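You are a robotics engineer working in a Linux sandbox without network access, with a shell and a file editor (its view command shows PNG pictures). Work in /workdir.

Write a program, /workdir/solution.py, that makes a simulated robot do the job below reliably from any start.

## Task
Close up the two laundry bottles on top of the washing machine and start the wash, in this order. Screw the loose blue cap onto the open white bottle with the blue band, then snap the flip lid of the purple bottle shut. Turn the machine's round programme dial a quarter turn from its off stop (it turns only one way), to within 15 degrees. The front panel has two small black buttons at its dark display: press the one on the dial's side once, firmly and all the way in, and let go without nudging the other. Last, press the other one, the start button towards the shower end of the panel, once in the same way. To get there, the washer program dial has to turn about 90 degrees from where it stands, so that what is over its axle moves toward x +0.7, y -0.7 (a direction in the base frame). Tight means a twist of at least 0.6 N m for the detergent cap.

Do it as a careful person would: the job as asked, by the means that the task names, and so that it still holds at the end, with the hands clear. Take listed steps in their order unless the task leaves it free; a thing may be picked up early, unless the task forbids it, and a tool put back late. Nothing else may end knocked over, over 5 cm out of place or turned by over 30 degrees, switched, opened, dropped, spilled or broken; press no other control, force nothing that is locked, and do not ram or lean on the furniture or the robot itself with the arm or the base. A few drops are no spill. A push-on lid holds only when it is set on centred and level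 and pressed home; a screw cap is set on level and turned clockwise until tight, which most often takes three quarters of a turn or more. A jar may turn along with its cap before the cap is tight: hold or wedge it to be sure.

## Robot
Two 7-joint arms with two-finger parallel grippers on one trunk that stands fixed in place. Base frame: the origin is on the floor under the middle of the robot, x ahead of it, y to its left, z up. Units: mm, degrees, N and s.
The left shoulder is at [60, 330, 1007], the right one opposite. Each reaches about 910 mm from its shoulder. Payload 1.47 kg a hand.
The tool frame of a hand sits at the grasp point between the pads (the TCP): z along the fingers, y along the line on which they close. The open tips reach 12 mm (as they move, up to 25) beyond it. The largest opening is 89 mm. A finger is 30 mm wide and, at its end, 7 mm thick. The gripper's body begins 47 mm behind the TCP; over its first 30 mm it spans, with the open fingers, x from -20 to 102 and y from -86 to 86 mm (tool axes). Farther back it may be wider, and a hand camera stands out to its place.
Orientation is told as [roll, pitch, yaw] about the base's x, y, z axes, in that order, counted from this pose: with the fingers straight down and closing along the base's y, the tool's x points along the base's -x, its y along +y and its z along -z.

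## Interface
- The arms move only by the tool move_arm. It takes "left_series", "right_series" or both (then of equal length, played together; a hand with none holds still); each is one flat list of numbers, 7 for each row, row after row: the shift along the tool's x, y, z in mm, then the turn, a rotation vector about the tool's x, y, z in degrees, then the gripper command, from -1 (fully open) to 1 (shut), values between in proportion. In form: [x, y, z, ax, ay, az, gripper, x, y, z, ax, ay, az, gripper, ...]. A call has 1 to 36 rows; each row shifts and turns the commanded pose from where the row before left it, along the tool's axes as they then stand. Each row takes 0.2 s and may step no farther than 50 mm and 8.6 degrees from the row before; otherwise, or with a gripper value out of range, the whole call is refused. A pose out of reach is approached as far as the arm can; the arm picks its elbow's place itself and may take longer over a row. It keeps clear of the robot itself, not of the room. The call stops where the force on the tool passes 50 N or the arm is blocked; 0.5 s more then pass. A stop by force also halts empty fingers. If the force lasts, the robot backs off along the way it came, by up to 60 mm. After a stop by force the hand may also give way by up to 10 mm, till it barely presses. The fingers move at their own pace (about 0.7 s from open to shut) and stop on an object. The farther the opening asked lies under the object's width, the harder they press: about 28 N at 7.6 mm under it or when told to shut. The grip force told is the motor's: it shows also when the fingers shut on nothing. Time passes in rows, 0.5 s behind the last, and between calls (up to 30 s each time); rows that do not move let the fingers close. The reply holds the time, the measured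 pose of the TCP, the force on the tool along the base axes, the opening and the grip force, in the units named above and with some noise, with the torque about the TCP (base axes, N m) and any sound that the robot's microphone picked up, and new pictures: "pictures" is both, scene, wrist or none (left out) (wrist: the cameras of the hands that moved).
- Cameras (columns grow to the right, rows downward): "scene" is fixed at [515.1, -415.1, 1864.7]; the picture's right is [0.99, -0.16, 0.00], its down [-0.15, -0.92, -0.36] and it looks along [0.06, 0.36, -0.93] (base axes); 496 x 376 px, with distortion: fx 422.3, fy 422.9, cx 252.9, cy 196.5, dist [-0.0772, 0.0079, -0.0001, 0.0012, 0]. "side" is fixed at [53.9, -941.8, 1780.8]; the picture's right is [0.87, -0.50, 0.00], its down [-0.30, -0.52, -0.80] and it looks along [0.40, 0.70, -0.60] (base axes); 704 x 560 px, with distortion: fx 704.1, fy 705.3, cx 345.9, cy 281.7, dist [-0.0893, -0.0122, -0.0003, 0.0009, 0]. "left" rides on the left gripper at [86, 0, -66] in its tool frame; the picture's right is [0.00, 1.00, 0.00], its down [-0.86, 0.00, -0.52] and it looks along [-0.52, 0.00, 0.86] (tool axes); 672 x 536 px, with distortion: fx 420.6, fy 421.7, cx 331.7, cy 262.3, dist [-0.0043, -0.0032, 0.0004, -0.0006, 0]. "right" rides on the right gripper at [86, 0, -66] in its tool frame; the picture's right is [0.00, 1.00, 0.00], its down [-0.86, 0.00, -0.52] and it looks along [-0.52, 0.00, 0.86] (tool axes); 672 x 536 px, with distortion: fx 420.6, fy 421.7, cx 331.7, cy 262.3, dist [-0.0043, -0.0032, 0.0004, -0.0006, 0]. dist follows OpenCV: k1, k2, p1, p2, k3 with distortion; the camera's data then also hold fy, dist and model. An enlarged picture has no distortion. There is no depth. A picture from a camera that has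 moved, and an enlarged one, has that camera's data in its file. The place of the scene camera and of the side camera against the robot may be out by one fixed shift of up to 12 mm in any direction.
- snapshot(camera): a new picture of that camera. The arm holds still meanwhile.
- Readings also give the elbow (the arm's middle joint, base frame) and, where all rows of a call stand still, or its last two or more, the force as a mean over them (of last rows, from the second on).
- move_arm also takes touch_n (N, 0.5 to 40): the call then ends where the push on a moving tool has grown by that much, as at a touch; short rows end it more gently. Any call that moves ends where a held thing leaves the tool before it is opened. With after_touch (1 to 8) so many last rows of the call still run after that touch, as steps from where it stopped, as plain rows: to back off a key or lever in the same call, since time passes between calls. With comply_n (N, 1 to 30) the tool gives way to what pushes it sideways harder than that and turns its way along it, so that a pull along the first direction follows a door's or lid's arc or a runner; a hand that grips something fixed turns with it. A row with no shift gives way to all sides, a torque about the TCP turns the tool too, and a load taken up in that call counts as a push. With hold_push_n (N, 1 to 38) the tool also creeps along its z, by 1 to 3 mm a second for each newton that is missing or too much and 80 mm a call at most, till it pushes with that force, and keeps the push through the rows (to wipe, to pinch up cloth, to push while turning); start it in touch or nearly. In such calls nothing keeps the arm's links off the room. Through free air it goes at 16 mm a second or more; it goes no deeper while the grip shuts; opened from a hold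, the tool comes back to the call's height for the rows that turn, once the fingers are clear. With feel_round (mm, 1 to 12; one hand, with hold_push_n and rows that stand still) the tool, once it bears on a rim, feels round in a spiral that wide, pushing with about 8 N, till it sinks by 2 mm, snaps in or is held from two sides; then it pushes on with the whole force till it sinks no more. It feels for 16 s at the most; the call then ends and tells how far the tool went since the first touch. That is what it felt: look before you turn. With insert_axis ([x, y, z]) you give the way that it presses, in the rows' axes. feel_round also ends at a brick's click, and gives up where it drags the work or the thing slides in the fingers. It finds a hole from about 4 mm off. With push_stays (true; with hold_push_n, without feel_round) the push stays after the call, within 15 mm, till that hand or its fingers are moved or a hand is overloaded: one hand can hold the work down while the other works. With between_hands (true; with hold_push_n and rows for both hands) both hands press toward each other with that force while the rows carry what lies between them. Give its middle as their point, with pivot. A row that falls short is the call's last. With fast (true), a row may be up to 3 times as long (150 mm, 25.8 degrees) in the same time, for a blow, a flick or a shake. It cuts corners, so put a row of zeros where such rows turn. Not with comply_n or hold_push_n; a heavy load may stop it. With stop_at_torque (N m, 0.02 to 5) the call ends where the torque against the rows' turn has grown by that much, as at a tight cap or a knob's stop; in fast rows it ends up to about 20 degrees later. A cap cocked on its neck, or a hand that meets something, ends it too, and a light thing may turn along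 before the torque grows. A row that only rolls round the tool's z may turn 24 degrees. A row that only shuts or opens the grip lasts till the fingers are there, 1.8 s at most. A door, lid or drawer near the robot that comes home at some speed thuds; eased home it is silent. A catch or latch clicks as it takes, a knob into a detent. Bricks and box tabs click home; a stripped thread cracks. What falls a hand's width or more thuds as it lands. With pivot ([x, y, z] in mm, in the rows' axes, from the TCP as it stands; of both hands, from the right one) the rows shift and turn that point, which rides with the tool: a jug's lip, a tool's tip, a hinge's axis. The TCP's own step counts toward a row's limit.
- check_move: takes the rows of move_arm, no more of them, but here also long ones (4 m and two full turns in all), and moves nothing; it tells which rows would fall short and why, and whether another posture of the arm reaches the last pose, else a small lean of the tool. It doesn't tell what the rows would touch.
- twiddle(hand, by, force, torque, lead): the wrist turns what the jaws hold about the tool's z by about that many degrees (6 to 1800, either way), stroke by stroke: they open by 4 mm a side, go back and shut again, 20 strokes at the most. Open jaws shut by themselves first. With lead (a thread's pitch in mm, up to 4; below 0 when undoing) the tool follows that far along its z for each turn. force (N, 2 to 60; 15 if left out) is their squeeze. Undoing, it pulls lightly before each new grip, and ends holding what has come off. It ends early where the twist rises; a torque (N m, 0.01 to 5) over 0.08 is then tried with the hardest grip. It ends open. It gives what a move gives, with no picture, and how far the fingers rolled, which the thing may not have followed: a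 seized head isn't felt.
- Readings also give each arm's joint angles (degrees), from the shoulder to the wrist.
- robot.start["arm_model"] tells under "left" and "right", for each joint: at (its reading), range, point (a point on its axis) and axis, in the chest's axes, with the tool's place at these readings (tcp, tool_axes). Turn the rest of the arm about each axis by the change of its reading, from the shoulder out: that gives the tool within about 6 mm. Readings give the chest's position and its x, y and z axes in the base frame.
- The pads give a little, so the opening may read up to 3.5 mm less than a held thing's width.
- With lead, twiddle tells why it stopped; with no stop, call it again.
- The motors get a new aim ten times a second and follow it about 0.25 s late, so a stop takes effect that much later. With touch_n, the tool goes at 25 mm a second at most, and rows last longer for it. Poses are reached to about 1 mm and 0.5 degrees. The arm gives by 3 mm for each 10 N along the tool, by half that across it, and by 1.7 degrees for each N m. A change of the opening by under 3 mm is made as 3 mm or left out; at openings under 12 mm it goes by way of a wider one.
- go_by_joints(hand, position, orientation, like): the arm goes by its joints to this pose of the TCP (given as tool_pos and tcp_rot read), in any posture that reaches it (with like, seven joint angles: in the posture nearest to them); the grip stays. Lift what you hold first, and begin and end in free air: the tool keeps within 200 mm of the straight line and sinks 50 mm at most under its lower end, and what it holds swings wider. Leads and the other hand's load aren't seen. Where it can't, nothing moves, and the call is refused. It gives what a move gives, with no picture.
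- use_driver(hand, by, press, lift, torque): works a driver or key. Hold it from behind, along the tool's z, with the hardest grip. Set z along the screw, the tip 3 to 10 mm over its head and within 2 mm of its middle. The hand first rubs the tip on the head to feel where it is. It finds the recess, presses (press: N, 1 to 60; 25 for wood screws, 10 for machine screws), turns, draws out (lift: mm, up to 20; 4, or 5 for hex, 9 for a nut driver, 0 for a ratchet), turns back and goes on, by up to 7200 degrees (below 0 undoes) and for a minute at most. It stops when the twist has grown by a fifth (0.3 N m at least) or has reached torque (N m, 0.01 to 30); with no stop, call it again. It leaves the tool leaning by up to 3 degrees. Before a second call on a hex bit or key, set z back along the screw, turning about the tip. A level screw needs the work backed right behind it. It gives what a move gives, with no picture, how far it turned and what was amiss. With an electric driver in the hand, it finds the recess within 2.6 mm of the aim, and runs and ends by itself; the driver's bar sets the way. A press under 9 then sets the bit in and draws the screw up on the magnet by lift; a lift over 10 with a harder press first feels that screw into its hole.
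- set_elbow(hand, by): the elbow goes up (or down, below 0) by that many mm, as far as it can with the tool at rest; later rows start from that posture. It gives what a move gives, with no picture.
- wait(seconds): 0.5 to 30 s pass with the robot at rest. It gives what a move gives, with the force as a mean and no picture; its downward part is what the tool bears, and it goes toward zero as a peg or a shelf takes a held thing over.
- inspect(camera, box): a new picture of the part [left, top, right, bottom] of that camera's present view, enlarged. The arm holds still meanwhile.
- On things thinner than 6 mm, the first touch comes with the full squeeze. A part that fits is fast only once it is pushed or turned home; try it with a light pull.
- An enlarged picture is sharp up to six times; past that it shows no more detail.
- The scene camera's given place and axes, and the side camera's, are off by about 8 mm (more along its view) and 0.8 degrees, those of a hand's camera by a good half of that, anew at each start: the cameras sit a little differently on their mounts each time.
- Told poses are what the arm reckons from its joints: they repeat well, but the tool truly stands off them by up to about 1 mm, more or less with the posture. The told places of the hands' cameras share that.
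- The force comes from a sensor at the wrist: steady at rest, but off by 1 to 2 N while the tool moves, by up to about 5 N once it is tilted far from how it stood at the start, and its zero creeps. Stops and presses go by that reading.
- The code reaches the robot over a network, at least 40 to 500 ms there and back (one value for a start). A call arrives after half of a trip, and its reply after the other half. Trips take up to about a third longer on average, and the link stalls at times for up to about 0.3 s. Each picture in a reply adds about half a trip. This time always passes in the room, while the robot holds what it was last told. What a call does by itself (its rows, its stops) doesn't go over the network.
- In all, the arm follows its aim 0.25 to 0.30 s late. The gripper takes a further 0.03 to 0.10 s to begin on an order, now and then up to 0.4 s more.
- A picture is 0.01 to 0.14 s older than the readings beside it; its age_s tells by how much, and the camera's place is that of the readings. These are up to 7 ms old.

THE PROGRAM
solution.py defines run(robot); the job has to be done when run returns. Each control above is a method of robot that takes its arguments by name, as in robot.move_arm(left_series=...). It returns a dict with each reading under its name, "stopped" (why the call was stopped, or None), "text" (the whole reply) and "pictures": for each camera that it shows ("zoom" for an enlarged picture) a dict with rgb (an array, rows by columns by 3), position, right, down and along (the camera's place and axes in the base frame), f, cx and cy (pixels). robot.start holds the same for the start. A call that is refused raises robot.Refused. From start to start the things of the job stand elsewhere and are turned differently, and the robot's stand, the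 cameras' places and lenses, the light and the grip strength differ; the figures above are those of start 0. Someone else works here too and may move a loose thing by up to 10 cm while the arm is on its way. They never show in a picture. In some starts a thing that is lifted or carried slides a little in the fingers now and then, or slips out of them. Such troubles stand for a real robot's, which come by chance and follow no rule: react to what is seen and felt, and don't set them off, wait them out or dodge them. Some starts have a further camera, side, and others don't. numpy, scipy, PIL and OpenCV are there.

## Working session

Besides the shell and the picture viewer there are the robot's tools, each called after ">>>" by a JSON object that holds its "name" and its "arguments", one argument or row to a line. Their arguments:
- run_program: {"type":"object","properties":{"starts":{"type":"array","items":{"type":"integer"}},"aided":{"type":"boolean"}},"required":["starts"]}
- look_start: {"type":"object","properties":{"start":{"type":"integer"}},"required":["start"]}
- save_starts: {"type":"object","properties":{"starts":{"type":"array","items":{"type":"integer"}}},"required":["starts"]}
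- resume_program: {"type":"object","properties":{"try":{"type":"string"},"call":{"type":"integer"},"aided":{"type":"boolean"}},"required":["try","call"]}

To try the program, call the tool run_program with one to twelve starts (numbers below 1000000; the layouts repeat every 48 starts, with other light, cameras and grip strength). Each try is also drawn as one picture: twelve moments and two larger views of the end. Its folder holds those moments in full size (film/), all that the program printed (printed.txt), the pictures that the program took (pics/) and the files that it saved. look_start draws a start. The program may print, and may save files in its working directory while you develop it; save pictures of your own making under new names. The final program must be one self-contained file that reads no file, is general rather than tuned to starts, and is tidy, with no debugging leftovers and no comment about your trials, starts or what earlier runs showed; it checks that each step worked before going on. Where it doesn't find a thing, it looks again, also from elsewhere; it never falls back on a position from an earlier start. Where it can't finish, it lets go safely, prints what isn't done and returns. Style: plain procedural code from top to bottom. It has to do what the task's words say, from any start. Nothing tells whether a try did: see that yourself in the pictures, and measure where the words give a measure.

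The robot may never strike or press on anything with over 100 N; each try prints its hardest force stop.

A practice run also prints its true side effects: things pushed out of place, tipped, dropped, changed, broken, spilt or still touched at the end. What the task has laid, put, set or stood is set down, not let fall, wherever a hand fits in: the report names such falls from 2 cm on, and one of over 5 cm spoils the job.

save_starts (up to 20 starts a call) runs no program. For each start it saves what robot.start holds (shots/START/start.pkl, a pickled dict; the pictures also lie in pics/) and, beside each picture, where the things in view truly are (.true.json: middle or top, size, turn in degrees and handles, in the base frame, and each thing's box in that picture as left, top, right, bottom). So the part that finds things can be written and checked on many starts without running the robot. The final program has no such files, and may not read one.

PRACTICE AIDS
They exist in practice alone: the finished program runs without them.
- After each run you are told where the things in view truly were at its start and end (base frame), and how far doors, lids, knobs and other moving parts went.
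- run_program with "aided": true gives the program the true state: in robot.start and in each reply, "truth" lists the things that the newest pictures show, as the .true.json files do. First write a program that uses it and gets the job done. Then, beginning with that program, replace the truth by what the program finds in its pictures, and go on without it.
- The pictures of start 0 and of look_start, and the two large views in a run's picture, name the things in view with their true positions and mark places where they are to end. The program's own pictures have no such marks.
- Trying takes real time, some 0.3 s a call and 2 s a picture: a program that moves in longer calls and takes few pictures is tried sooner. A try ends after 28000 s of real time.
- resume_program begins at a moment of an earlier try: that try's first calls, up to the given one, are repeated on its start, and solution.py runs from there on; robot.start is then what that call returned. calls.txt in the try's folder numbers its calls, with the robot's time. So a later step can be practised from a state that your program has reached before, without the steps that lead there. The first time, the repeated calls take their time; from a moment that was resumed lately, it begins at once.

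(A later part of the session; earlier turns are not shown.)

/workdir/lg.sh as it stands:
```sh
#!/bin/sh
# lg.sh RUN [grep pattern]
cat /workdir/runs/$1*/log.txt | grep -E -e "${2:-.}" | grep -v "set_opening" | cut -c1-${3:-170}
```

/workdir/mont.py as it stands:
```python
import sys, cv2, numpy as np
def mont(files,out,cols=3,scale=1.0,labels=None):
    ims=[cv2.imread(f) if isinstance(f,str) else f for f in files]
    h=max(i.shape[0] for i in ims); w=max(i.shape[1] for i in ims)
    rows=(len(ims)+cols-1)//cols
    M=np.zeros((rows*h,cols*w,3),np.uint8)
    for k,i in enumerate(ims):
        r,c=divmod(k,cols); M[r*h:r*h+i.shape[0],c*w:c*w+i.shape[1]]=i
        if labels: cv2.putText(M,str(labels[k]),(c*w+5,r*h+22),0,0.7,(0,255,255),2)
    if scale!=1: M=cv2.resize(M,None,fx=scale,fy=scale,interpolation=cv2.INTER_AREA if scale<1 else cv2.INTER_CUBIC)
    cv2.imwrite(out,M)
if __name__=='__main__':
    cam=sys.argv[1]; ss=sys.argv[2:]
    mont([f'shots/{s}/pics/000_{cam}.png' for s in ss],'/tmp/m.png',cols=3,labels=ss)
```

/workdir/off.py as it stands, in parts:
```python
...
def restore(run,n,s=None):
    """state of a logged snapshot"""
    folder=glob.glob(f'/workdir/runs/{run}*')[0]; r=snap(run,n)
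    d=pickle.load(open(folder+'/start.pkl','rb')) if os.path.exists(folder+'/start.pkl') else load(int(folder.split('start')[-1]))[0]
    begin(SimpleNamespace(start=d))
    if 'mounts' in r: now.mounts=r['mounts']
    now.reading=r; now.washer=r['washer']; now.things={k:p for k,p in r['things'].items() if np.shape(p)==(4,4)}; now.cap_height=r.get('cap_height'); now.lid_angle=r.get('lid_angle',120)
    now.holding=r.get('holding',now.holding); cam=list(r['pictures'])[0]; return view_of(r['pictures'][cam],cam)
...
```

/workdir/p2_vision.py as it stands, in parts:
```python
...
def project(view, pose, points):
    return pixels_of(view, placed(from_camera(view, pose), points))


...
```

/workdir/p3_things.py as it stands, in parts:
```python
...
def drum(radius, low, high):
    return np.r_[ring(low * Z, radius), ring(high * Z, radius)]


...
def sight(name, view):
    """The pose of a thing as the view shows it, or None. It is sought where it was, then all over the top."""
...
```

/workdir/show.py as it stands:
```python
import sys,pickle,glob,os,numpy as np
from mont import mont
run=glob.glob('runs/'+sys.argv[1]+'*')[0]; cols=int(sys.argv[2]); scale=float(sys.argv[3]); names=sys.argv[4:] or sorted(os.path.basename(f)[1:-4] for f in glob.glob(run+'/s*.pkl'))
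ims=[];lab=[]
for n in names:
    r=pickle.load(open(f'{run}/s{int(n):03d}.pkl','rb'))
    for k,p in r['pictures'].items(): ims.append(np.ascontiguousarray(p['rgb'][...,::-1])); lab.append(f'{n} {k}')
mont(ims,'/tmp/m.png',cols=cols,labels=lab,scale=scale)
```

>>> {"name": "run_program", "arguments": {
  "starts": [1001,2018,3035,4052,5069,6086,7103,8120],
  "aided": true
}}

```text
start 1001: the program ran to its end; ended at 301 s after 177 calls; force stops 0; side effects: none; picture: runs/021_start1001/film.png
truly, at the start (base frame, mm): detergent bottle middle [641.0, 262.0, 945.0], turned 149.0 degrees; wool wash flip lid middle [808.0, -27.0, 1098.0], turned to 120.0 degrees (shut 0.0, open 150.0); washer program dial middle [589.0, -114.0, 783.0], turned to 0.0 degrees (shut 0.0, open 310.0); washer temperature button middle [696.0, -198.0, 758.0], slid to -0.0 (shut 0.0, open 3.0); washer start button middle [776.0, -278.0, 758.0], slid to -0.0 (shut 0.0, open 3.0)
truly, at the end (base frame, mm): detergent bottle middle [631.0, 253.0, 945.0], turned 149.0 degrees; wool wash flip lid middle [785.0, -50.0, 1087.0], turned to -0.0 degrees (shut 0.0, open 150.0); washer program dial middle [589.0, -114.0, 783.0], turned to 89.9 degrees (shut 0.0, open 310.0); washer temperature button middle [696.0, -198.0, 758.0], slid to -0.0 (shut 0.0, open 3.0); washer start button middle [776.0, -278.0, 758.0], slid to -0.0 (shut 0.0, open 3.0); wool wash middle [785.0, -49.0, 967.0], turned -45.0 degrees; washer door middle [598.0, -106.0, 495.0], turned to 0.0 degrees (shut 0.0, open 125.0); scent bead jar middle [936.0, -54.0, 917.0], turned -135.0 degrees
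truly, parts that move: wool wash flip lid turns from 0 (shut) to 150 (open) degrees: 120 at the start, -0 to 120 on the way, -0 at the end; washer program dial turns from 0 (shut) to 310 (open) degrees: 0 at the start, 0 to 89.9 on the way, 89.9 at the end; washer temperature button slides from 0 (shut) to 3 (open) mm: -0 at the start, -0 to 2.8 on the way, -0 at the end; washer start button slides from 0 (shut) to 3 (open) mm: -0 at the start, -0 to 2.9 on the way, -0 at the end; detergent drawer slides from 0 (shut) to 170 (open) mm: 0 at the start, 0 to 0 on the way, 0 at the end; washer door turns from 0 (shut) to 125 (open) degrees: 0 at the start, 0 to 0 on the way, 0 at the end
All done.

start 2018: the program ran to its end; ended at 294 s after 169 calls; force stops 0; side effects: none; picture: runs/021_start2018/film.png
truly, at the start (base frame, mm): detergent bottle middle [559.0, 207.0, 945.0], turned -170.0 degrees; wool wash flip lid middle [808.0, -27.0, 1098.0], turned to 120.0 degrees (shut 0.0, open 150.0); washer program dial middle [589.0, -113.0, 783.0], turned to 0.0 degrees (shut 0.0, open 310.0); washer temperature button middle [696.0, -198.0, 758.0], slid to -0.0 (shut 0.0, open 3.0); washer start button middle [776.0, -278.0, 758.0], slid to -0.0 (shut 0.0, open 3.0)
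truly, at the end (base frame, mm): detergent bottle middle [556.0, 205.0, 945.0], turned -176.0 degrees; wool wash flip lid middle [785.0, -50.0, 1087.0], turned to -0.0 degrees (shut 0.0, open 150.0); washer program dial middle [589.0, -113.0, 783.0], turned to 90.4 degrees (shut 0.0, open 310.0); washer temperature button middle [696.0, -198.0, 758.0], slid to -0.0 (shut 0.0, open 3.0); washer start button middle [776.0, -278.0, 758.0], slid to -0.0 (shut 0.0, open 3.0); wool wash middle [785.0, -49.0, 967.0], turned -45.0 degrees; washer door middle [598.0, -106.0, 495.0], turned to 0.0 degrees (shut 0.0, open 125.0); detergent cap middle [556.0, 205.0, 1032.0], turned -145.0 degrees; scent bead jar middle [936.0, -54.0, 917.0], turned -135.0 degrees
truly, parts that move: wool wash flip lid turns from 0 (shut) to 150 (open) degrees: 120 at the start, -0 to 120 on the way, -0 at the end; washer program dial turns from 0 (shut) to 310 (open) degrees: 0 at the start, 0 to 90.4 on the way, 90.4 at the end; washer temperature button slides from 0 (shut) to 3 (open) mm: -0 at the start, -0 to 2.9 on the way, -0 at the end; washer start button slides from 0 (shut) to 3 (open) mm: -0 at the start, -0 to 2.9 on the way, -0 at the end; detergent drawer slides from 0 (shut) to 170 (open) mm: 0 at the start, 0 to 0 on the way, 0 at the end; left tall cabinet door turns from 0 (shut) to 105 (open) degrees: 0 at the start, 0 to 0 on the way, 0 at the end; washer door turns from 0 (shut) to 125 (open) degrees: 0 at the start, 0 to 0 on the way, 0 at the end
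All done.

start 3035: the program ran to its end; ended at 225 s after 143 calls; force stops 0; side effects: detergent/cap tipped; picture: runs/021_start3035/film.png
truly, at the start (base frame, mm): detergent bottle middle [516.0, 102.0, 945.0], turned -30.0 degrees; wool wash flip lid middle [808.0, -97.0, 1098.0], turned to 120.0 degrees (shut 0.0, open 150.0); washer program dial middle [589.0, -184.0, 783.0], turned to 0.0 degrees (shut 0.0, open 310.0); washer temperature button middle [696.0, -269.0, 758.0], slid to -0.0 (shut 0.0, open 3.0); washer start button middle [776.0, -349.0, 758.0], slid to -0.0 (shut 0.0, open 3.0); toilet roll middle [821.0, 211.0, 1172.0], turned -72.0 degrees; detergent cap middle [636.0, -71.0, 861.0], turned -135.0 degrees; toilet roll middle [827.0, 205.0, 1027.0], turned -41.0 degrees
truly, at the end (base frame, mm): detergent bottle middle [516.0, 102.0, 945.0], turned -30.0 degrees; wool wash flip lid middle [808.0, -97.0, 1098.0], turned to 120.0 degrees (shut 0.0, open 150.0); washer program dial middle [589.0, -184.0, 783.0], turned to 0.0 degrees (shut 0.0, open 310.0); washer temperature button middle [696.0, -269.0, 758.0], slid to -0.0 (shut 0.0, open 3.0); washer start button middle [776.0, -349.0, 758.0], slid to -0.0 (shut 0.0, open 3.0); detergent cap middle [616.0, 41.0, 861.0], turned 102.0 degrees; detergent drawer middle [514.0, 40.0, 764.0], slid to 0.0 (shut 0.0, open 170.0); wool wash middle [785.0, -120.0, 966.0], turned -45.0 degrees; toilet roll middle [827.0, 205.0, 1027.0], turned -41.0 degrees; toilet roll middle [831.0, 211.0, 929.0], turned -88.0 degrees; toilet roll middle [738.0, 298.0, 929.0], turned -135.0 degrees; toilet roll middle [909.0, 126.0, 929.0], turned 6.0 degrees; toilet roll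 middle [914.0, 128.0, 1027.0], turned 53.0 degrees; toilet roll middle [821.0, 211.0, 1172.0], turned -72.0 degrees; jar lid middle [936.0, -124.0, 991.0], turned -135.0 degrees; scent bead jar middle [936.0, -124.0, 917.0], turned -135.0 degrees
truly, parts that move: wool wash flip lid turns from 0 (shut) to 150 (open) degrees: 120 at the start, 120 to 120 on the way, 120 at the end; washer program dial turns from 0 (shut) to 310 (open) degrees: 0 at the start, 0 to 0 on the way, 0 at the end; washer temperature button slides from 0 (shut) to 3 (open) mm: -0 at the start, -0 to -0 on the way, -0 at the end; washer start button slides from 0 (shut) to 3 (open) mm: -0 at the start, -0 to -0 on the way, -0 at the end; detergent drawer slides from 0 (shut) to 170 (open) mm: 0 at the start, 0 to 0 on the way, 0 at the end
Trouble: the cap does not go onto the neck
Trouble: the arms find no clear way there
Trouble: the cap does not go onto the neck
Trouble: the cap does not go onto the neck
Not done: set the cap on; screw the cap tight; shut the flip lid; put the white bottle back; turn the dial; press the temperature button; press the start button

start 4052: the program ran to its end; ended at 367 s after 203 calls; force stops 0; side effects: none; picture: runs/021_start4052/film.png
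truly, at the start (base frame, mm): detergent bottle middle [702.0, 252.0, 945.0], turned -49.0 degrees; wool wash flip lid middle [843.0, 9.0, 1098.0], turned to 120.0 degrees (shut 0.0, open 150.0); washer program dial middle [625.0, -78.0, 783.0], turned to 0.0 degrees (shut 0.0, open 310.0); washer temperature button middle [731.0, -163.0, 758.0], slid to -0.0 (shut 0.0, open 3.0); washer start button middle [811.0, -243.0, 758.0], slid to -0.0 (shut 0.0, open 3.0)
truly, at the end (base frame, mm): detergent bottle middle [704.0, 252.0, 945.0], turned -50.0 degrees; wool wash flip lid middle [820.0, -14.0, 1087.0], turned to -0.0 degrees (shut 0.0, open 150.0); washer program dial middle [625.0, -78.0, 783.0], turned to 89.6 degrees (shut 0.0, open 310.0); washer temperature button middle [731.0, -163.0, 758.0], slid to -0.0 (shut 0.0, open 3.0); washer start button middle [811.0, -243.0, 758.0], slid to -0.0 (shut 0.0, open 3.0); detergent cap middle [704.0, 252.0, 1032.0], turned -71.0 degrees; toilet roll middle [863.0, 311.0, 1027.0], turned -41.0 degrees; toilet roll middle [856.0, 317.0, 1172.0], turned -72.0 degrees; toilet roll middle [774.0, 404.0, 929.0], turned -135.0 degrees; toilet roll middle [866.0, 317.0, 929.0], turned -88.0 degrees; wool wash middle [820.0, -14.0, 967.0], turned -45.0 degrees; toilet roll middle [950.0, 234.0, 1027.0], turned 53.0 degrees; toilet roll middle [960.0, 223.0, 1172.0], turned -25.0 degrees; toilet roll middle [945.0, 232.0, 929.0], turned 6.0 degrees; detergent drawer middle [550.0, 146.0, 764.0], slid to 0.0 (shut 0.0, open 170.0); toilet roll middle [1027.0, 148.0, 1027.0], turned 147.0 degrees
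truly, parts that move: wool wash flip lid turns from 0 (shut) to 150 (open) degrees: 120 at the start, -0 to 120 on the way, -0 at the end; washer program dial turns from 0 (shut) to 310 (open) degrees: 0 at the start, 0 to 89.6 on the way, 89.6 at the end; washer temperature button slides from 0 (shut) to 3 (open) mm: -0 at the start, -0 to 2.9 on the way, -0 at the end; washer start button slides from 0 (shut) to 3 (open) mm: -0 at the start, -0 to 2.9 on the way, -0 at the end; detergent drawer slides from 0 (shut) to 170 (open) mm: 0 at the start, 0 to 0 on the way, 0 at the end; washer door turns from 0 (shut) to 125 (open) degrees: 0 at the start, 0 to 0 on the way, 0 at the end
All done.

start 5069: the program ran to its end; ended at 290 s after 172 calls; force stops 0; side effects: none; picture: runs/021_start5069/film.png
truly, at the start (base frame, mm): detergent bottle middle [753.0, 84.0, 945.0], turned -113.0 degrees; wool wash flip lid middle [808.0, -27.0, 1098.0], turned to 120.0 degrees (shut 0.0, open 150.0); washer program dial middle [589.0, -113.0, 783.0], turned to 0.0 degrees (shut 0.0, open 310.0); washer temperature button middle [696.0, -198.0, 758.0], slid to -0.0 (shut 0.0, open 3.0); washer start button middle [776.0, -278.0, 758.0], slid to -0.0 (shut 0.0, open 3.0)
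truly, at the end (base frame, mm): detergent bottle middle [756.0, 85.0, 945.0], turned -118.0 degrees; wool wash flip lid middle [785.0, -50.0, 1087.0], turned to -0.0 degrees (shut 0.0, open 150.0); washer program dial middle [589.0, -113.0, 783.0], turned to 89.6 degrees (shut 0.0, open 310.0); washer temperature button middle [696.0, -198.0, 758.0], slid to -0.0 (shut 0.0, open 3.0); washer start button middle [776.0, -278.0, 758.0], slid to -0.0 (shut 0.0, open 3.0); detergent cap middle [756.0, 85.0, 1032.0], turned -124.0 degrees; wool wash middle [785.0, -49.0, 967.0], turned -45.0 degrees; toilet roll middle [827.0, 276.0, 1027.0], turned -41.0 degrees; toilet roll middle [821.0, 282.0, 1172.0], turned -72.0 degrees; toilet roll middle [914.0, 199.0, 1027.0], turned 53.0 degrees; toilet roll middle [925.0, 188.0, 1172.0], turned -25.0 degrees; toilet roll middle [831.0, 282.0, 929.0], turned -88.0 degrees; toilet roll middle [909.0, 197.0, 929.0], turned 6.0 degrees; jar lid middle [936.0, -54.0, 991.0], turned -135.0 degrees; toilet roll middle [992.0, 113.0, 1027.0], turned 147.0 degrees; toilet roll middle [738.0, 369.0, 929.0], turned -135.0 degrees
truly, parts that move: wool wash flip lid turns from 0 (shut) to 150 (open) degrees: 120 at the start, -0 to 120 on the way, -0 at the end; washer program dial turns from 0 (shut) to 310 (open) degrees: 0 at the start, 0 to 89.6 on the way, 89.6 at the end; washer temperature button slides from 0 (shut) to 3 (open) mm: -0 at the start, -0 to 2.9 on the way, -0 at the end; washer start button slides from 0 (shut) to 3 (open) mm: -0 at the start, -0 to 2.9 on the way, -0 at the end; detergent drawer slides from 0 (shut) to 170 (open) mm: 0 at the start, 0 to 0 on the way, 0 at the end; washer door turns from 0 (shut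) to 125 (open) degrees: 0 at the start, 0 to 0 on the way, 0 at the end
All done.

start 6086: the program ran to its end; ended at 247 s after 125 calls; force stops 0; side effects: none; picture: runs/021_start6086/film.png
truly, at the start (base frame, mm): detergent bottle middle [427.0, 76.0, 945.0], turned -65.0 degrees; wool wash flip lid middle [737.0, -97.0, 1098.0], turned to 120.0 degrees (shut 0.0, open 150.0); washer program dial middle [519.0, -184.0, 783.0], turned to 0.0 degrees (shut 0.0, open 310.0); washer temperature button middle [625.0, -269.0, 758.0], slid to -0.0 (shut 0.0, open 3.0); washer start button middle [705.0, -348.0, 758.0], slid to -0.0 (shut 0.0, open 3.0); toilet roll middle [750.0, 212.0, 1172.0], turned -72.0 degrees; toilet roll middle [757.0, 205.0, 1027.0], turned -41.0 degrees; detergent cap middle [566.0, -71.0, 861.0], turned -135.0 degrees; toilet roll middle [854.0, 117.0, 1172.0], turned -25.0 degrees; wool wash middle [714.0, -120.0, 966.0], turned -45.0 degrees; left tall cabinet door middle [667.0, 184.0, 1586.0], turned to 0.0 degrees (shut 0.0, open 105.0); toilet roll middle [667.0, 299.0, 929.0], turned -135.0 degrees; toilet roll middle [844.0, 128.0, 1027.0], turned 53.0 degrees
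truly, at the end (base frame, mm): detergent bottle middle [424.0, 76.0, 945.0], turned -70.0 degrees; wool wash flip lid middle [714.0, -120.0, 1087.0], turned to -0.0 degrees (shut 0.0, open 150.0); washer program dial middle [519.0, -184.0, 783.0], turned to 90.6 degrees (shut 0.0, open 310.0); washer temperature button middle [625.0, -269.0, 758.0], slid to -0.0 (shut 0.0, open 3.0); washer start button middle [705.0, -348.0, 758.0], slid to -0.0 (shut 0.0, open 3.0); wool wash middle [714.0, -120.0, 967.0], turned -45.0 degrees; toilet roll middle [854.0, 117.0, 1172.0], turned -25.0 degrees; jar lid middle [866.0, -124.0, 991.0], turned -135.0 degrees; detergent cap middle [424.0, 76.0, 1032.0], turned -123.0 degrees; toilet roll middle [750.0, 212.0, 1172.0], turned -72.0 degrees; toilet roll middle [844.0, 128.0, 1027.0], turned 53.0 degrees; toilet roll middle [921.0, 42.0, 1027.0], turned 147.0 degrees; toilet roll middle [757.0, 205.0, 1027.0], turned -41.0 degrees; scent bead jar middle [866.0, -124.0, 917.0], turned -135.0 degrees; toilet roll middle [839.0, 126.0, 929.0], turned 6.0 degrees; toilet roll middle [1005.0, -41.0, 1027.0], turned -119.0 degrees
truly, parts that move: wool wash flip lid turns from 0 (shut) to 150 (open) degrees: 120 at the start, -0 to 120 on the way, -0 at the end; washer program dial turns from 0 (shut) to 310 (open) degrees: 0 at the start, 0 to 90.6 on the way, 90.6 at the end; washer temperature button slides from 0 (shut) to 3 (open) mm: -0 at the start, -0 to 3 on the way, -0 at the end; washer start button slides from 0 (shut) to 3 (open) mm: -0 at the start, -0 to 2.9 on the way, -0 at the end; left tall cabinet door turns from 0 (shut) to 105 (open) degrees: 0 at the start, 0 to 0 on the way, 0 at the end; detergent drawer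 slides from 0 (shut) to 170 (open) mm: 0 at the start, 0 to 0 on the way, 0 at the end; washer door turns from 0 (shut) to 125 (open) degrees: 0 at the start, 0 to 0 on the way, 0 at the end
All done.

start 7103: the program ran to its end; ended at 401 s after 220 calls; force stops 0; side effects: none; picture: runs/021_start7103/film.png
truly, at the start (base frame, mm): detergent bottle middle [800.0, 35.0, 945.0], turned 140.0 degrees; wool wash flip lid middle [808.0, -97.0, 1098.0], turned to 120.0 degrees (shut 0.0, open 150.0); washer program dial middle [589.0, -184.0, 783.0], turned to 0.0 degrees (shut 0.0, open 310.0); washer temperature button middle [696.0, -269.0, 758.0], slid to -0.0 (shut 0.0, open 3.0); washer start button middle [776.0, -348.0, 758.0], slid to -0.0 (shut 0.0, open 3.0); half flush button middle [437.0, 815.0, 1014.0], slid to -0.0 (shut 0.0, open 6.0)
truly, at the end (base frame, mm): detergent bottle middle [788.0, 24.0, 945.0], turned 140.0 degrees; wool wash flip lid middle [785.0, -120.0, 1087.0], turned to -0.0 degrees (shut 0.0, open 150.0); washer program dial middle [589.0, -184.0, 783.0], turned to 89.2 degrees (shut 0.0, open 310.0); washer temperature button middle [696.0, -269.0, 758.0], slid to -0.0 (shut 0.0, open 3.0); washer start button middle [776.0, -348.0, 758.0], slid to -0.0 (shut 0.0, open 3.0); wool wash middle [785.0, -120.0, 967.0], turned -45.0 degrees; washer door middle [598.0, -177.0, 495.0], turned to 0.0 degrees (shut 0.0, open 125.0); scent bead jar middle [936.0, -124.0, 917.0], turned -135.0 degrees
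truly, parts that move: wool wash flip lid turns from 0 (shut) to 150 (open) degrees: 120 at the start, -0 to 120 on the way, -0 at the end; washer program dial turns from 0 (shut) to 310 (open) degrees: 0 at the start, 0 to 89.4 on the way, 89.2 at the end; washer temperature button slides from 0 (shut) to 3 (open) mm: -0 at the start, -0 to 2.9 on the way, -0 at the end; washer start button slides from 0 (shut) to 3 (open) mm: -0 at the start, -0 to 2.9 on the way, -0 at the end; half flush button slides from 0 (shut) to 6 (open) mm: -0 at the start, -0 to -0 on the way, -0 at the end; detergent drawer slides from 0 (shut) to 170 (open) mm: 0 at the start, 0 to 0 on the way, 0 at the end; left tall cabinet door turns from 0 (shut) to 105 (open) degrees: 0 at the start, 0 to 0 on the way, 0 at the end; washer door turns from 0 (shut) to 125 (open) degrees: 0 at the start, 0 to 0 on the way, 0 at the end
All done.

start 8120: the program ran to its end; ended at 387 s after 242 calls; force stops 0; side effects: none; picture: runs/021_start8120/film.png
truly, at the start (base frame, mm): detergent bottle middle [890.0, 18.0, 945.0], turned 46.0 degrees; wool wash flip lid middle [843.0, -62.0, 1098.0], turned to 120.0 degrees (shut 0.0, open 150.0); washer program dial middle [625.0, -149.0, 783.0], turned to 0.0 degrees (shut 0.0, open 310.0); washer temperature button middle [731.0, -233.0, 758.0], slid to -0.0 (shut 0.0, open 3.0); washer start button middle [811.0, -313.0, 758.0], slid to -0.0 (shut 0.0, open 3.0)
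truly, at the end (base frame, mm): detergent bottle middle [876.0, 20.0, 945.0], turned 44.0 degrees; wool wash flip lid middle [820.0, -85.0, 1087.0], turned to -0.0 degrees (shut 0.0, open 150.0); washer program dial middle [625.0, -149.0, 783.0], turned to 90.3 degrees (shut 0.0, open 310.0); washer temperature button middle [731.0, -233.0, 758.0], slid to -0.0 (shut 0.0, open 3.0); washer start button middle [811.0, -313.0, 758.0], slid to -0.0 (shut 0.0, open 3.0); detergent cap middle [876.0, 20.0, 1032.0], turned -62.0 degrees; wool wash middle [820.0, -85.0, 967.0], turned -45.0 degrees; toilet roll middle [950.0, 163.0, 1027.0], turned 53.0 degrees; toilet roll middle [960.0, 153.0, 1172.0], turned -25.0 degrees; toilet roll middle [863.0, 241.0, 1027.0], turned -41.0 degrees; toilet roll middle [1027.0, 77.0, 1027.0], turned 147.0 degrees; toilet roll middle [856.0, 247.0, 1172.0], turned -72.0 degrees; jar lid middle [972.0, -89.0, 991.0], turned -135.0 degrees; toilet roll middle [945.0, 161.0, 929.0], turned 6.0 degrees; toilet roll middle [866.0, 247.0, 929.0], turned -88.0 degrees; toilet roll middle [1026.0, 79.0, 929.0], turned 100.0 degrees
truly, parts that move: wool wash flip lid turns from 0 (shut) to 150 (open) degrees: 120 at the start, -0 to 120 on the way, -0 at the end; washer program dial turns from 0 (shut) to 310 (open) degrees: 0 at the start, 0 to 90.3 on the way, 90.3 at the end; washer temperature button slides from 0 (shut) to 3 (open) mm: -0 at the start, -0 to 2.9 on the way, -0 at the end; washer start button slides from 0 (shut) to 3 (open) mm: -0 at the start, -0 to 2.9 on the way, -0 at the end; left tall cabinet door turns from 0 (shut) to 105 (open) degrees: 0 at the start, 0 to 0 on the way, 0 at the end; detergent drawer slides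 from 0 (shut) to 170 (open) mm: 0 at the start, 0 to 0 on the way, 0 at the end
All done.
```

```bash
cd /workdir && ./lg.sh 021_start3035 . 170 | sed -n 4,48p; grep -l "see.*" runs/021*/log.txt >/dev/null; for d in runs/021_*; do echo $d $(grep -E "STOP" $d/log.txt | grep -v -E "torque grew|changed by as much" | cut -c1-200); done
```

```text
   see#2 cap 1.00 [-46.4  97.3 850. ] yaw0.0 err[2.4 1.6]
   see#2 purple 0.94 [ 93.1 165.8 850. ] yaw-1.1
washer err [ 1.8 -0.   0. ] 0.24 {'left': np.float64(0.87), 'right': np.float64(0.9)}
#3 t12 go_to/go_to  l p[-66.3 121.9 986.3] F[-0.4 -0.2 -0.5] Tz0.01 w88.8  
   go left True head140 dip75 gap28 res44 score33 calls1 cpu0.1
   see#4 bottle 0.80 [-254.2  135.4  850. ] yaw0.0 err[1.6 1.3]
   see#4 cap 0.87 [-48.2  97.2 850. ] yaw0.0 err[0.6 1.5]
#5 t15 pick_cap/approach  l p[-58.  107.8 924.4] F[0.  0.  0.1] Tz0.00 w88.8  
   see#6 cap 1.00 [-48.4  97.2 850. ] yaw0.0 err[0.4 1.5]
#8 t19 pick_cap/take {'touch_n': 6} l p[-50.   99.2 880.4] F[ 0.1 -0.2  0. ] Tz0.00 w64.0  
in hand 0.90 [ 0.9 -0.4 -1.5] tilt -1.0
#11 t23 set_cap_on/pick_cap  l p[-50.2  99.5 940.2] F[-0.2 -0.1 -0.6] Tz-0.01 w42.8  
   TRUE cap[-49.  97. 921.][-135.0, 0]
#12 t26 go_to/go_to  l p[-254.1  163.4 1176.4] F[-0.4 -0.3 -0.1] Tz0.00 w42.8  
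   TRUE cap[-254.  160. 1157.][-175.0, 0]
   go left True head-180 dip75 gap20 res38 score38 calls1 cpu0.1
   see#13 bottle 1.00 [-255.   134.7  850. ] yaw0.0 err[0.9 0.6]
#14 t27 set_cap_on/approach  l p[-255.2  160.5 1158. ] F[-0.4  0.1  0. ] Tz0.01 w42.8  
   TRUE cap[-255.  157. 1138.][-175.0, 0]
   see#15 bottle 1.00 [-255.3  134.4  850. ] yaw0.0 err[0.5 0.4]
in hand 0.93 [-0.9  0.6  0.4] tilt 2.0
#16 t30 attempt/set_cap_on  l p[-254.1  136.4 1080.8] F[-0.1  0.   0. ] Tz0.00 w42.8  
   TRUE cap[-254.  134. 1061.][-175.0, 2]
#17 t32 attempt/set_cap_on {'touch_n': 3} l p[-254.1  136.9 1071. ] F[-0.1  0.   0.2] Tz0.01 w42.8  STOP stopped in row 7 (left hand): the force on the tool changed by as
   TRUE cap[-254.  135. 1051.][-175.0, 2]
#18 t33 attempt/set_cap_on  l p[-251.7  136.9 1080.2] F[-0.1  0.  -0.2] Tz0.00 w42.8  
   TRUE cap[-252.  134. 1060.][-175.0, 2]
#19 t35 attempt/set_cap_on {'touch_n': 3} l p[-252.   137.3 1071.5] F[-0.4  0.1  0.3] Tz0.00 w42.8  STOP stopped in row 7 (left hand): the force on the tool changed by as
   TRUE cap[-252.  135. 1052.][-175.0, 2]
#20 t36 attempt/set_cap_on  l p[-253.6  139.3 1079.3] F[-0.1  0.1 -0.2] Tz0.00 w42.8  
   TRUE cap[-254.  136. 1060.][-175.0, 2]
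#21 t38 attempt/set_cap_on {'touch_n': 3} l p[-253.2  138.5 1071.4] F[-0.4 -0.1  0.1] Tz0.01 w42.8  STOP stopped in row 7 (left hand): the force on the tool changed by as
   TRUE cap[-254.  136. 1052.][-175.0, 2]
#22 t39 attempt/set_cap_on  l p[-256.2  139.8 1080.2] F[-0.1  0.  -0.1] Tz0.00 w42.8  
   TRUE cap[-257.  138. 1060.][-175.0, 2]
#23 t41 attempt/set_cap_on {'touch_n': 3} l p[-255.7  139.3 1071.5] F[-0.3  0.1  0.3] Tz0.00 w42.8  STOP stopped in row 7 (left hand): the force on the tool changed by as
   TRUE cap[-256.  137. 1052.][-175.0, 2]
#24 t42 attempt/set_cap_on  l p[-257.9  136.7 1080.3] F[-0.3  0.1 -0.1] Tz0.01 w42.8  
   TRUE cap[-257.  134. 1061.][-175.0, 2]
#25 t44 attempt/set_cap_on {'touch_n': 3} l p[-257.5  136.8 1070.9] F[-0.4  0.1  0.4] Tz0.01 w42.8  STOP stopped in row 8 (left hand): the force on the tool changed by as
   TRUE cap[-257.  134. 1051.][-175.0, 2]
#26 t45 attempt/set_cap_on  l p[-255.8  135.  1079.9] F[-0.4  0.1 -0.5] Tz0.01 w42.8  
   TRUE cap[-256.  133. 1060.][-175.0, 1]
#27 t47 attempt/set_cap_on {'touch_n': 3} l p[-256.   134.7 1070.2] F[-0.2  0.1  0.2] Tz0.01 w42.8  STOP stopped in row 8 (left hand): the force on the tool changed by as
   TRUE cap[-256.  133. 1051.][-175.0, 1]
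runs/021_start1001
runs/021_start2018
runs/021_start3035 #49 t82 go_to/go_to l p[-158.3 134.2 1065.3] F[ 0.3 -0.3 -0.3] Tz-0.01 w0.0 thud STOP stopped in row 6 (left hand): the held thing left the tool; the commanded pose is now the
runs/021_start4052
runs/021_start5069
runs/021_start6086
runs/021_start7103 #141 t267 attempt/shut_lid {'hold_push_n': 28} l p[ 79. 151.6 1115. ] F[-1.8 -0.3 2.8] Tz0.01 w0.0 click STOP stopped in row 12 (left hand): the arm was blocked; the commanded pose is now the meas
runs/021_start8120
```

```bash
cd /workdir && ./lg.sh 021_start3035 . 175 | sed -n 49,100p | sed 's/STOP stopped in row \([0-9]*\).*changed by.*/TOUCH\1/'; sed -n '/#139/,/#146/p' runs/021_start7103/log.txt | cut -c1-220
```

```text
#28 t48 attempt/set_cap_on  l p[-253.9  134.2 1080.6] F[-0.2  0.1  0.2] Tz0.00 w42.8  
   TRUE cap[-254.  132. 1061.][-175.0, 2]
#29 t50 attempt/set_cap_on {'touch_n': 3} l p[-253.8  134.5 1070.4] F[-0.3  0.   0.2] Tz0.01 w42.8  TOUCH8
   TRUE cap[-254.  132. 1051.][-175.0, 2]
#30 t52 attempt/set_cap_on  l p[-254.5  161.  1156.9] F[-0.3 -0.1 -0.4] Tz0.01 w42.8  
   TRUE cap[-254.  158. 1137.][-175.0, 1]
Trouble: the cap does not go onto the neck
#32 t56 go_to/go_to  l p[-67.  121.9 987. ] F[-0.1 -0.1 -0.4] Tz0.00 w42.4  
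   TRUE cap[-66. 120. 968.][-144.0, 0]
   go left True head140 dip75 gap39 res44 score44 calls1 cpu0.0
#33 t62 attempt/let_go {'touch_n': 3} l p[-50.4  99.6 880.6] F[-0.1  0.1  0.3] Tz0.00 w42.4  TOUCH23
   TRUE cap[-49.  97. 861.][-144.0, 0]
#35 t64 let_go/release  l p[-66.  116.5 966.8] F[-0.4 -0.6 -0.7] Tz0.00 w88.8  
#38 t68 go_to/go_to  r p[ -39.1 -217.3 1332.2] F[-0.1 -0.3 -0.7] Tz-0.05 w88.8  
   go right True head10 dip29 gap96 res58 score47 calls1 cpu0.0
   see#39 cap 1.00 [-46.5  98.5 850. ] yaw0.0 err[2.3 1.4]
#40 t70 go_to/go_to  l p[-66.8 123.2 987.6] F[-0.1 -0.1  0. ] Tz0.00 w88.8  
   go left True head140 dip75 gap28 res44 score36 calls1 cpu0.0
   see#41 bottle 0.85 [-254.2  135.1  850. ] yaw0.0 err[1.7 1. ]
   see#41 cap 0.88 [-48.3  97.8 850. ] yaw0.0 err[0.5 0.7]
#42 t72 pick_cap/approach  l p[-57.4 109.5 923.9] F[ 0.   0.1 -0.2] Tz-0.01 w88.8  
   see#43 cap 1.00 [-48.7  97.9 850. ] yaw0.0 err[0.1 0.8]
#45 t77 pick_cap/take {'touch_n': 6} l p[-50.3 100.  880.7] F[ 0.   0.1 -0.1] Tz-0.01 w64.0  
in hand 0.75 [ 0.3 -0.2 -1.5] tilt -0.5
#48 t80 set_cap_on/pick_cap  l p[-50.2 100.5 941.5] F[-0.1  0.1 -0.2] Tz-0.01 w42.0  
   TRUE cap[-48.  98. 922.][-144.0, 0]
#49 t82 go_to/go_to  l p[-158.3  134.2 1065.3] F[ 0.3 -0.3 -0.3] Tz-0.01 w0.0 thud STOP stopped in row 6 (left hand): the held thing left the tool; the commanded pose is now t
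   TRUE cap[-115.  170.  864.][13.0, 171]
   go left False head180 dip75 gap20 res39 score38 calls1 cpu0.1
#50 t85 go_to/go_to  r p[ -98.  -417.  1270.2] F[ 0.1  0.3 -0.3] Tz0.01 w88.8  
   TRUE cap[-144.  162.  861.][102.0, 180]
   go right True head0 dip90 gap91 res54 score44 calls1 cpu0.0
   go left False head180 dip75 gap20 res39 score38 calls0 cpu0.0
   go left False head180 dip75 gap20 res40 score38 calls0 cpu0.0
   go left False head180 dip75 gap20 res39 score38 calls0 cpu0.0
   go left False head180 dip75 gap20 res39 score38 calls0 cpu0.0
   go left False head180 dip75 gap20 res40 score38 calls0 cpu0.1
   go left False head180 dip75 gap20 res40 score38 calls0 cpu0.0
Trouble: the arms find no clear way there
#53 t89 let_go/release  l p[-158.2  134.1 1065.2] F[-0.1 -0.1 -0.2] Tz0.00 w88.8  
#56 t94 go_to/go_to  r p[ -40.1 -216.5 1331.6] F[ 0.1 -0.3 -1. ] Tz-0.03 w88.8  
   go right True head10 dip29 gap96 res59 score44 calls1 cpu0.0
   see#57 cap 1.00 [-141.4  163.2  850. ] yaw0.0 err[2.6 1.4]
   go left True head-160 dip90 gap17 res53 score37 calls3 cpu0.1
   see#61 bottle 0.97 [-255.   134.9  850. ] yaw0.0 err[0.8 0.8]
   see#61 cap 1.00 [-143.3  161.9  850. ] yaw0.0 err[0.7 0. ]
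#62 t103 pick_cap/approach  l p[-142.9  161.2  922.9] F[ 0.1  0.2 -0.2] Tz0.00 w88.8  
   see#63 bottle 0.90 [-254.6  134.8  850. ] yaw0.0 err[1.2 0.8]
   see#63 cap 1.00 [-143.1  162.3  850. ] yaw0.0 err[0.9 0.4]
#65 t107 pick_cap/take {'touch_n': 6} l p[-143.4  163.6  877.2] F[ 0.3  0.1 -0.1] Tz0.00 w64.0  
in hand 0.88 [ 1.6 -0.5 -1.5] tilt -1.7
#68 t111 set_cap_on/pick_cap  l p[-143.2  162.4  937.3] F[-0.6  0.1 -0.4] Tz-0.01 w42.0  
#139 t260 attempt/shut_lid {'touch_n': 4} l p[  80.2  152.6 1119.4] F[0.1 0.1 1.7] Tz0.03 w0.0  STOP stopped in row 9 (left hand): the force on the tool changed by as much as was asked; the c
   TRUE wool wash flip lid[  94.  170. 1089.][5.8]
#140 t263 attempt/shut_lid {'hold_push_n': 20} l p[  79.3  152.1 1117.3] F[-1.1 -0.7 19.3] Tz0.00 w0.0  
   TRUE wool wash flip lid[  94.  170. 1088.][3.9]
#141 t267 attempt/shut_lid {'hold_push_n': 28} l p[  79.   151.6 1115. ] F[-1.8 -0.3  2.8] Tz0.01 w0.0 click STOP stopped in row 12 (left hand): the arm was blocked; the commanded pose is now the measured
   TRUE wool wash flip lid[  94.  170. 1087.][-0.0]
#142 t269 attempt/shut_lid  l p[  79.5  151.6 1168. ] F[-0.3  0.   0.4] Tz0.02 w0.0  
#143 t271 attempt/shut_lid  l p[  -0.1  138.1 1208.6] F[-0.3  0.1  0.8] Tz0.01 w0.0  
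#144 t273 shut_lid/set_opening  l p[   0.1  137.9 1207.3] F[-0.5 -0.1  0.4] Tz0.04 w88.8  
   see#145 purple 1.00 [ 92.6 170.2 850. ] yaw-0.4 err[-1.1  0.4]
   go right False head30 dip30 gap28 res60 score38 calls0 cpu0.0
#146 t282 go_to/go_to  l p[-617.4  199.  1271.2] F[ 0.1  0.4 -0.4] Tz-0.01 w88.8  
```

```bash
cd /workdir && export OMP_NUM_THREADS=1 OPENBLAS_NUM_THREADS=1 && ls runs/021_start3035/*.pkl | sed 's/.*\/s//; s/.pkl//' | tr '\n' ' '; python show.py 021_start3035 3 0.75 6 10 15
```

```text
002 004 006 010 013 015 039 041 043 047 057 061 063 067 073 075 101 103 105 109 116 118 tart 
```

View /tmp/m.png

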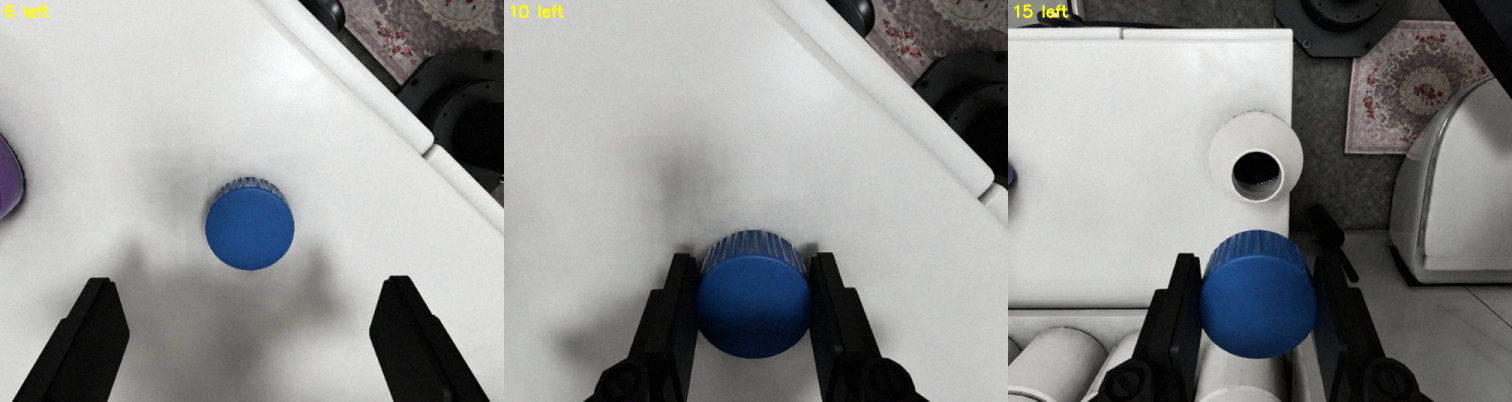

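```bash
cd /workdir && cat > exp_head.py <<'E'
import numpy as np
from scipy.spatial.transform import Rotation as R
np.set_printoptions(precision=1, suppress=True)
S={}
def rot(r,h='left'): return R.from_euler('xyz',r[h+'_tcp_rot'],degrees=True).as_matrix()@np.diag([-1,1,-1.])
def show(tag,r,h='left'):
    S['r']=r; t=''
    for x in r.get('truth') or []:
        if x['name'] in('detergent cap','detergent bottle'): t+=f" {x['name'][10:]}{np.array(x['centre'])} y{x.get('yaw')} t{x.get('tilt')}"
    print(tag,np.array(r[h+'_tool_pos']),'F',np.array(r[h+'_ft_force']),'T',r[h+'_ft_torque'],'w',r[h+'_grip_width'],t,r.get('heard',''),(r.get('stopped') or '')[:110])
    return r
def go(robot,tag,d,n=1,g=1,h='left',**o):
    v=rot(S['r'],h).T@np.array(d,float)/n
    return show(tag,robot.move_arm(**{h+'_series':[float(x) for _ in range(n) for x in (*v,0,0,0,g)]},**o),h)
E
cat exp_head.py - > solution.py <<'E'
def run(robot):
    show('start',robot.start)
    go(robot,'touch3',(0,0,-31),16,touch_n=3)
    for i in range(3): go(robot,'step',(0,0,-1),1)
    go(robot,'up',(0,0,12),2)
    go(robot,'touch8',(0,0,-31),16,touch_n=8)
    if S['r']['left_tool_pos'][2]>1062:
        ax=(rot(S['r']).T@[0,0,-1]).tolist()
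        r=go(robot,'feel',(0,0,0),10,hold_push_n=6,feel_round=4,insert_axis=ax); print(r['text'][:700])
E
```

```text
(no output)
```

>>> {"name": "resume_program", "arguments": {
  "try": "021_start3035",
  "call": 16,
  "aided": true
}}

```text
start 3035: the program ran to its end; ended at 56 s after 7 calls; force stops 0; side effects: detergent/cap is still touched; picture: runs/022_start3035/film.png
truly, at the start (base frame, mm): detergent bottle middle [516.0, 102.0, 945.0], turned -30.0 degrees; wool wash flip lid middle [808.0, -97.0, 1098.0], turned to 120.0 degrees (shut 0.0, open 150.0); washer program dial middle [589.0, -184.0, 783.0], turned to 0.0 degrees (shut 0.0, open 310.0); washer temperature button middle [696.0, -269.0, 758.0], slid to -0.0 (shut 0.0, open 3.0); washer start button middle [776.0, -349.0, 758.0], slid to -0.0 (shut 0.0, open 3.0); toilet roll middle [821.0, 211.0, 1172.0], turned -72.0 degrees; detergent cap middle [636.0, -71.0, 861.0], turned -135.0 degrees; toilet roll middle [827.0, 205.0, 1027.0], turned -41.0 degrees
truly, at the end (base frame, mm): detergent bottle middle [516.0, 102.0, 945.0], turned -31.0 degrees; wool wash flip lid middle [808.0, -97.0, 1098.0], turned to 120.0 degrees (shut 0.0, open 150.0); washer program dial middle [589.0, -184.0, 783.0], turned to 0.0 degrees (shut 0.0, open 310.0); washer temperature button middle [696.0, -269.0, 758.0], slid to -0.0 (shut 0.0, open 3.0); washer start button middle [776.0, -349.0, 758.0], slid to -0.0 (shut 0.0, open 3.0); detergent cap middle [518.0, 100.0, 1051.0], turned -174.0 degrees; detergent drawer middle [514.0, 40.0, 764.0], slid to 0.0 (shut 0.0, open 170.0); toilet roll middle [738.0, 298.0, 929.0], turned -135.0 degrees; toilet roll middle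 [827.0, 205.0, 1027.0], turned -41.0 degrees; toilet roll middle [821.0, 211.0, 1172.0], turned -72.0 degrees; toilet roll middle [831.0, 211.0, 929.0], turned -88.0 degrees; wool wash middle [785.0, -120.0, 966.0], turned -45.0 degrees; toilet roll middle [914.0, 128.0, 1027.0], turned 53.0 degrees; toilet roll middle [909.0, 126.0, 929.0], turned 6.0 degrees; toilet roll middle [925.0, 117.0, 1172.0], turned -25.0 degrees
truly, parts that move: wool wash flip lid turns from 0 (shut) to 150 (open) degrees: 120 at the start, 120 to 120 on the way, 120 at the end; washer program dial turns from 0 (shut) to 310 (open) degrees: 0 at the start, 0 to 0 on the way, 0 at the end; washer temperature button slides from 0 (shut) to 3 (open) mm: -0 at the start, -0 to -0 on the way, -0 at the end; washer start button slides from 0 (shut) to 3 (open) mm: -0 at the start, -0 to -0 on the way, -0 at the end; detergent drawer slides from 0 (shut) to 170 (open) mm: 0 at the start, 0 to 0 on the way, 0 at the end
start [ 518.7  102.4 1080.9] F [-0.1  0.1  0. ] T [-0.01, -0.01, 0.0] w 42.8  bottle[516. 102. 945.] y-30.0 t0 cap[ 517.  101. 1061.] y-175.0 t2  
touch3 [ 519.5  102.9 1071. ] F [-0.1  0.1  0.3] T [-0.01, -0.01, 0.01] w 42.8  bottle[516. 102. 945.] y-31.0 t0 cap[ 518.  101. 1051.] y-175.0 t2  stopped in row 8 (left hand): the force on the tool changed by as much as was asked; the commanded pose now li
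step [ 519.5  102.9 1071. ] F [ 0.2 -0.1  2.3] T [0.0, 0.03, 0.01] w 42.8  bottle[516. 102. 945.] y-31.0 t0 cap[ 518.  101. 1051.] y-175.0 t2  
step [ 519.5  102.9 1071. ] F [-0.1  0.3  4.1] T [-0.01, 0.09, 0.01] w 42.8  bottle[516. 102. 945.] y-31.0 t0 cap[ 518.  101. 1051.] y-175.0 t2  
step [ 519.6  102.8 1071. ] F [-0.4  0.3  5.5] T [0.0, 0.12, 0.01] w 42.8  bottle[516. 102. 945.] y-31.0 t0 cap[ 518.  101. 1051.] y-175.0 t2  
up [ 519.4  102.9 1080.1] F [-0.2  0.2 -0.1] T [-0.03, -0.02, 0.0] w 42.8  bottle[516. 102. 945.] y-31.0 t0 cap[ 518.  101. 1061.] y-175.0 t2  
touch8 [ 519.2  102.1 1070.8] F [-0.1  0.1  0.2] T [-0.02, -0.03, 0.01] w 42.8  bottle[516. 102. 945.] y-31.0 t0 cap[ 517.  100. 1051.] y-175.0 t2  stopped in row 9 (left hand): the force on the tool changed by as much as was asked; the commanded pose now li
feel [ 519.2  102.1 1070.9] F [ 1.  -0.3  5.6] T [-0.01, 0.11, 0.01] w 42.8  bottle[516. 102. 945.] y-31.0 t0 cap[ 518.  100. 1051.] y-174.0 t2  
time: 55.5
left_tool_pos: [519.2, 102.1, 1070.9]
left_tcp_rot: [-0.4, 13.0, 46.0]
left_ft_force: [1.0, -0.3, 5.6]
left_mean force: [-0.53, 0.06, 5.75]
left_ft_torque: [-0.01, 0.11, 0.01]
left_grip_width: 42.8
left_gripper_force: 27.9
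left_joint angles: [8.3, 10.8, 14.1, 87.0, 9.6, 87.1, -112.5]
left_elbow: [161.9, 301.8, 1285.1]
right_tool_pos: [414.7, -292.9, 1332.8]
right_tcp_rot: [-0.1, 60.8, -144.9]
right_ft_force: [-0.3, 0.0, -0.9]
right_mean force: [-0.39, 0.18, -0.95]
right_ft_torque: [0.04, -0.11, -0.07]
right_grip_width: 88.8
right_gripper_force: 0.1
right_joint angles: [23.8, -52.0, -17.9, 123.3, 15.1, 52.8, -32.9]
right_elbow: [-116.8, -426.0, 1226.8]
left joints allow a turn abou
```

```bash
cd /workdir && export OMP_NUM_THREADS=1 OPENBLAS_NUM_THREADS=1 && for d in runs/02[01]_*; do echo -n "$(grep -c "set_cap_on {'touch_n': 3}" $d/log.txt) "; done; echo; cat > t31.py <<'E'
from off import *
ims=[];lab=[]
for run,n in [('021_start3035',x) for x in (57,61,63,101,103,105,39,41,43)]+[('020_start12',25),('020_start12',27),('020_start3',41)]:
    try: v=restore(run,n)
    except Exception as e: continue
    p=sight('cap',v)
    if p is None: continue
    c=project(v,p,[11*Z])[0]; r=int(np.abs(project(v,p,drum(21,0,22))-c).max()*1.3); x,y=c.astype(int)
    ims.append(cv2.resize(np.ascontiguousarray(v.rgb[max(y-r,0):y+r,max(x-r,0):x+r,::-1]),(240,240),interpolation=cv2.INTER_CUBIC)); lab.append(f'{run[9:]} {n}')
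mont(ims,'/tmp/m.png',cols=6,labels=lab,scale=1)
E
python t31.py
```

```text
1 1 1 1 1 1 1 1 1 1 1 1 1 1 21 1 1 1 1 1 
```

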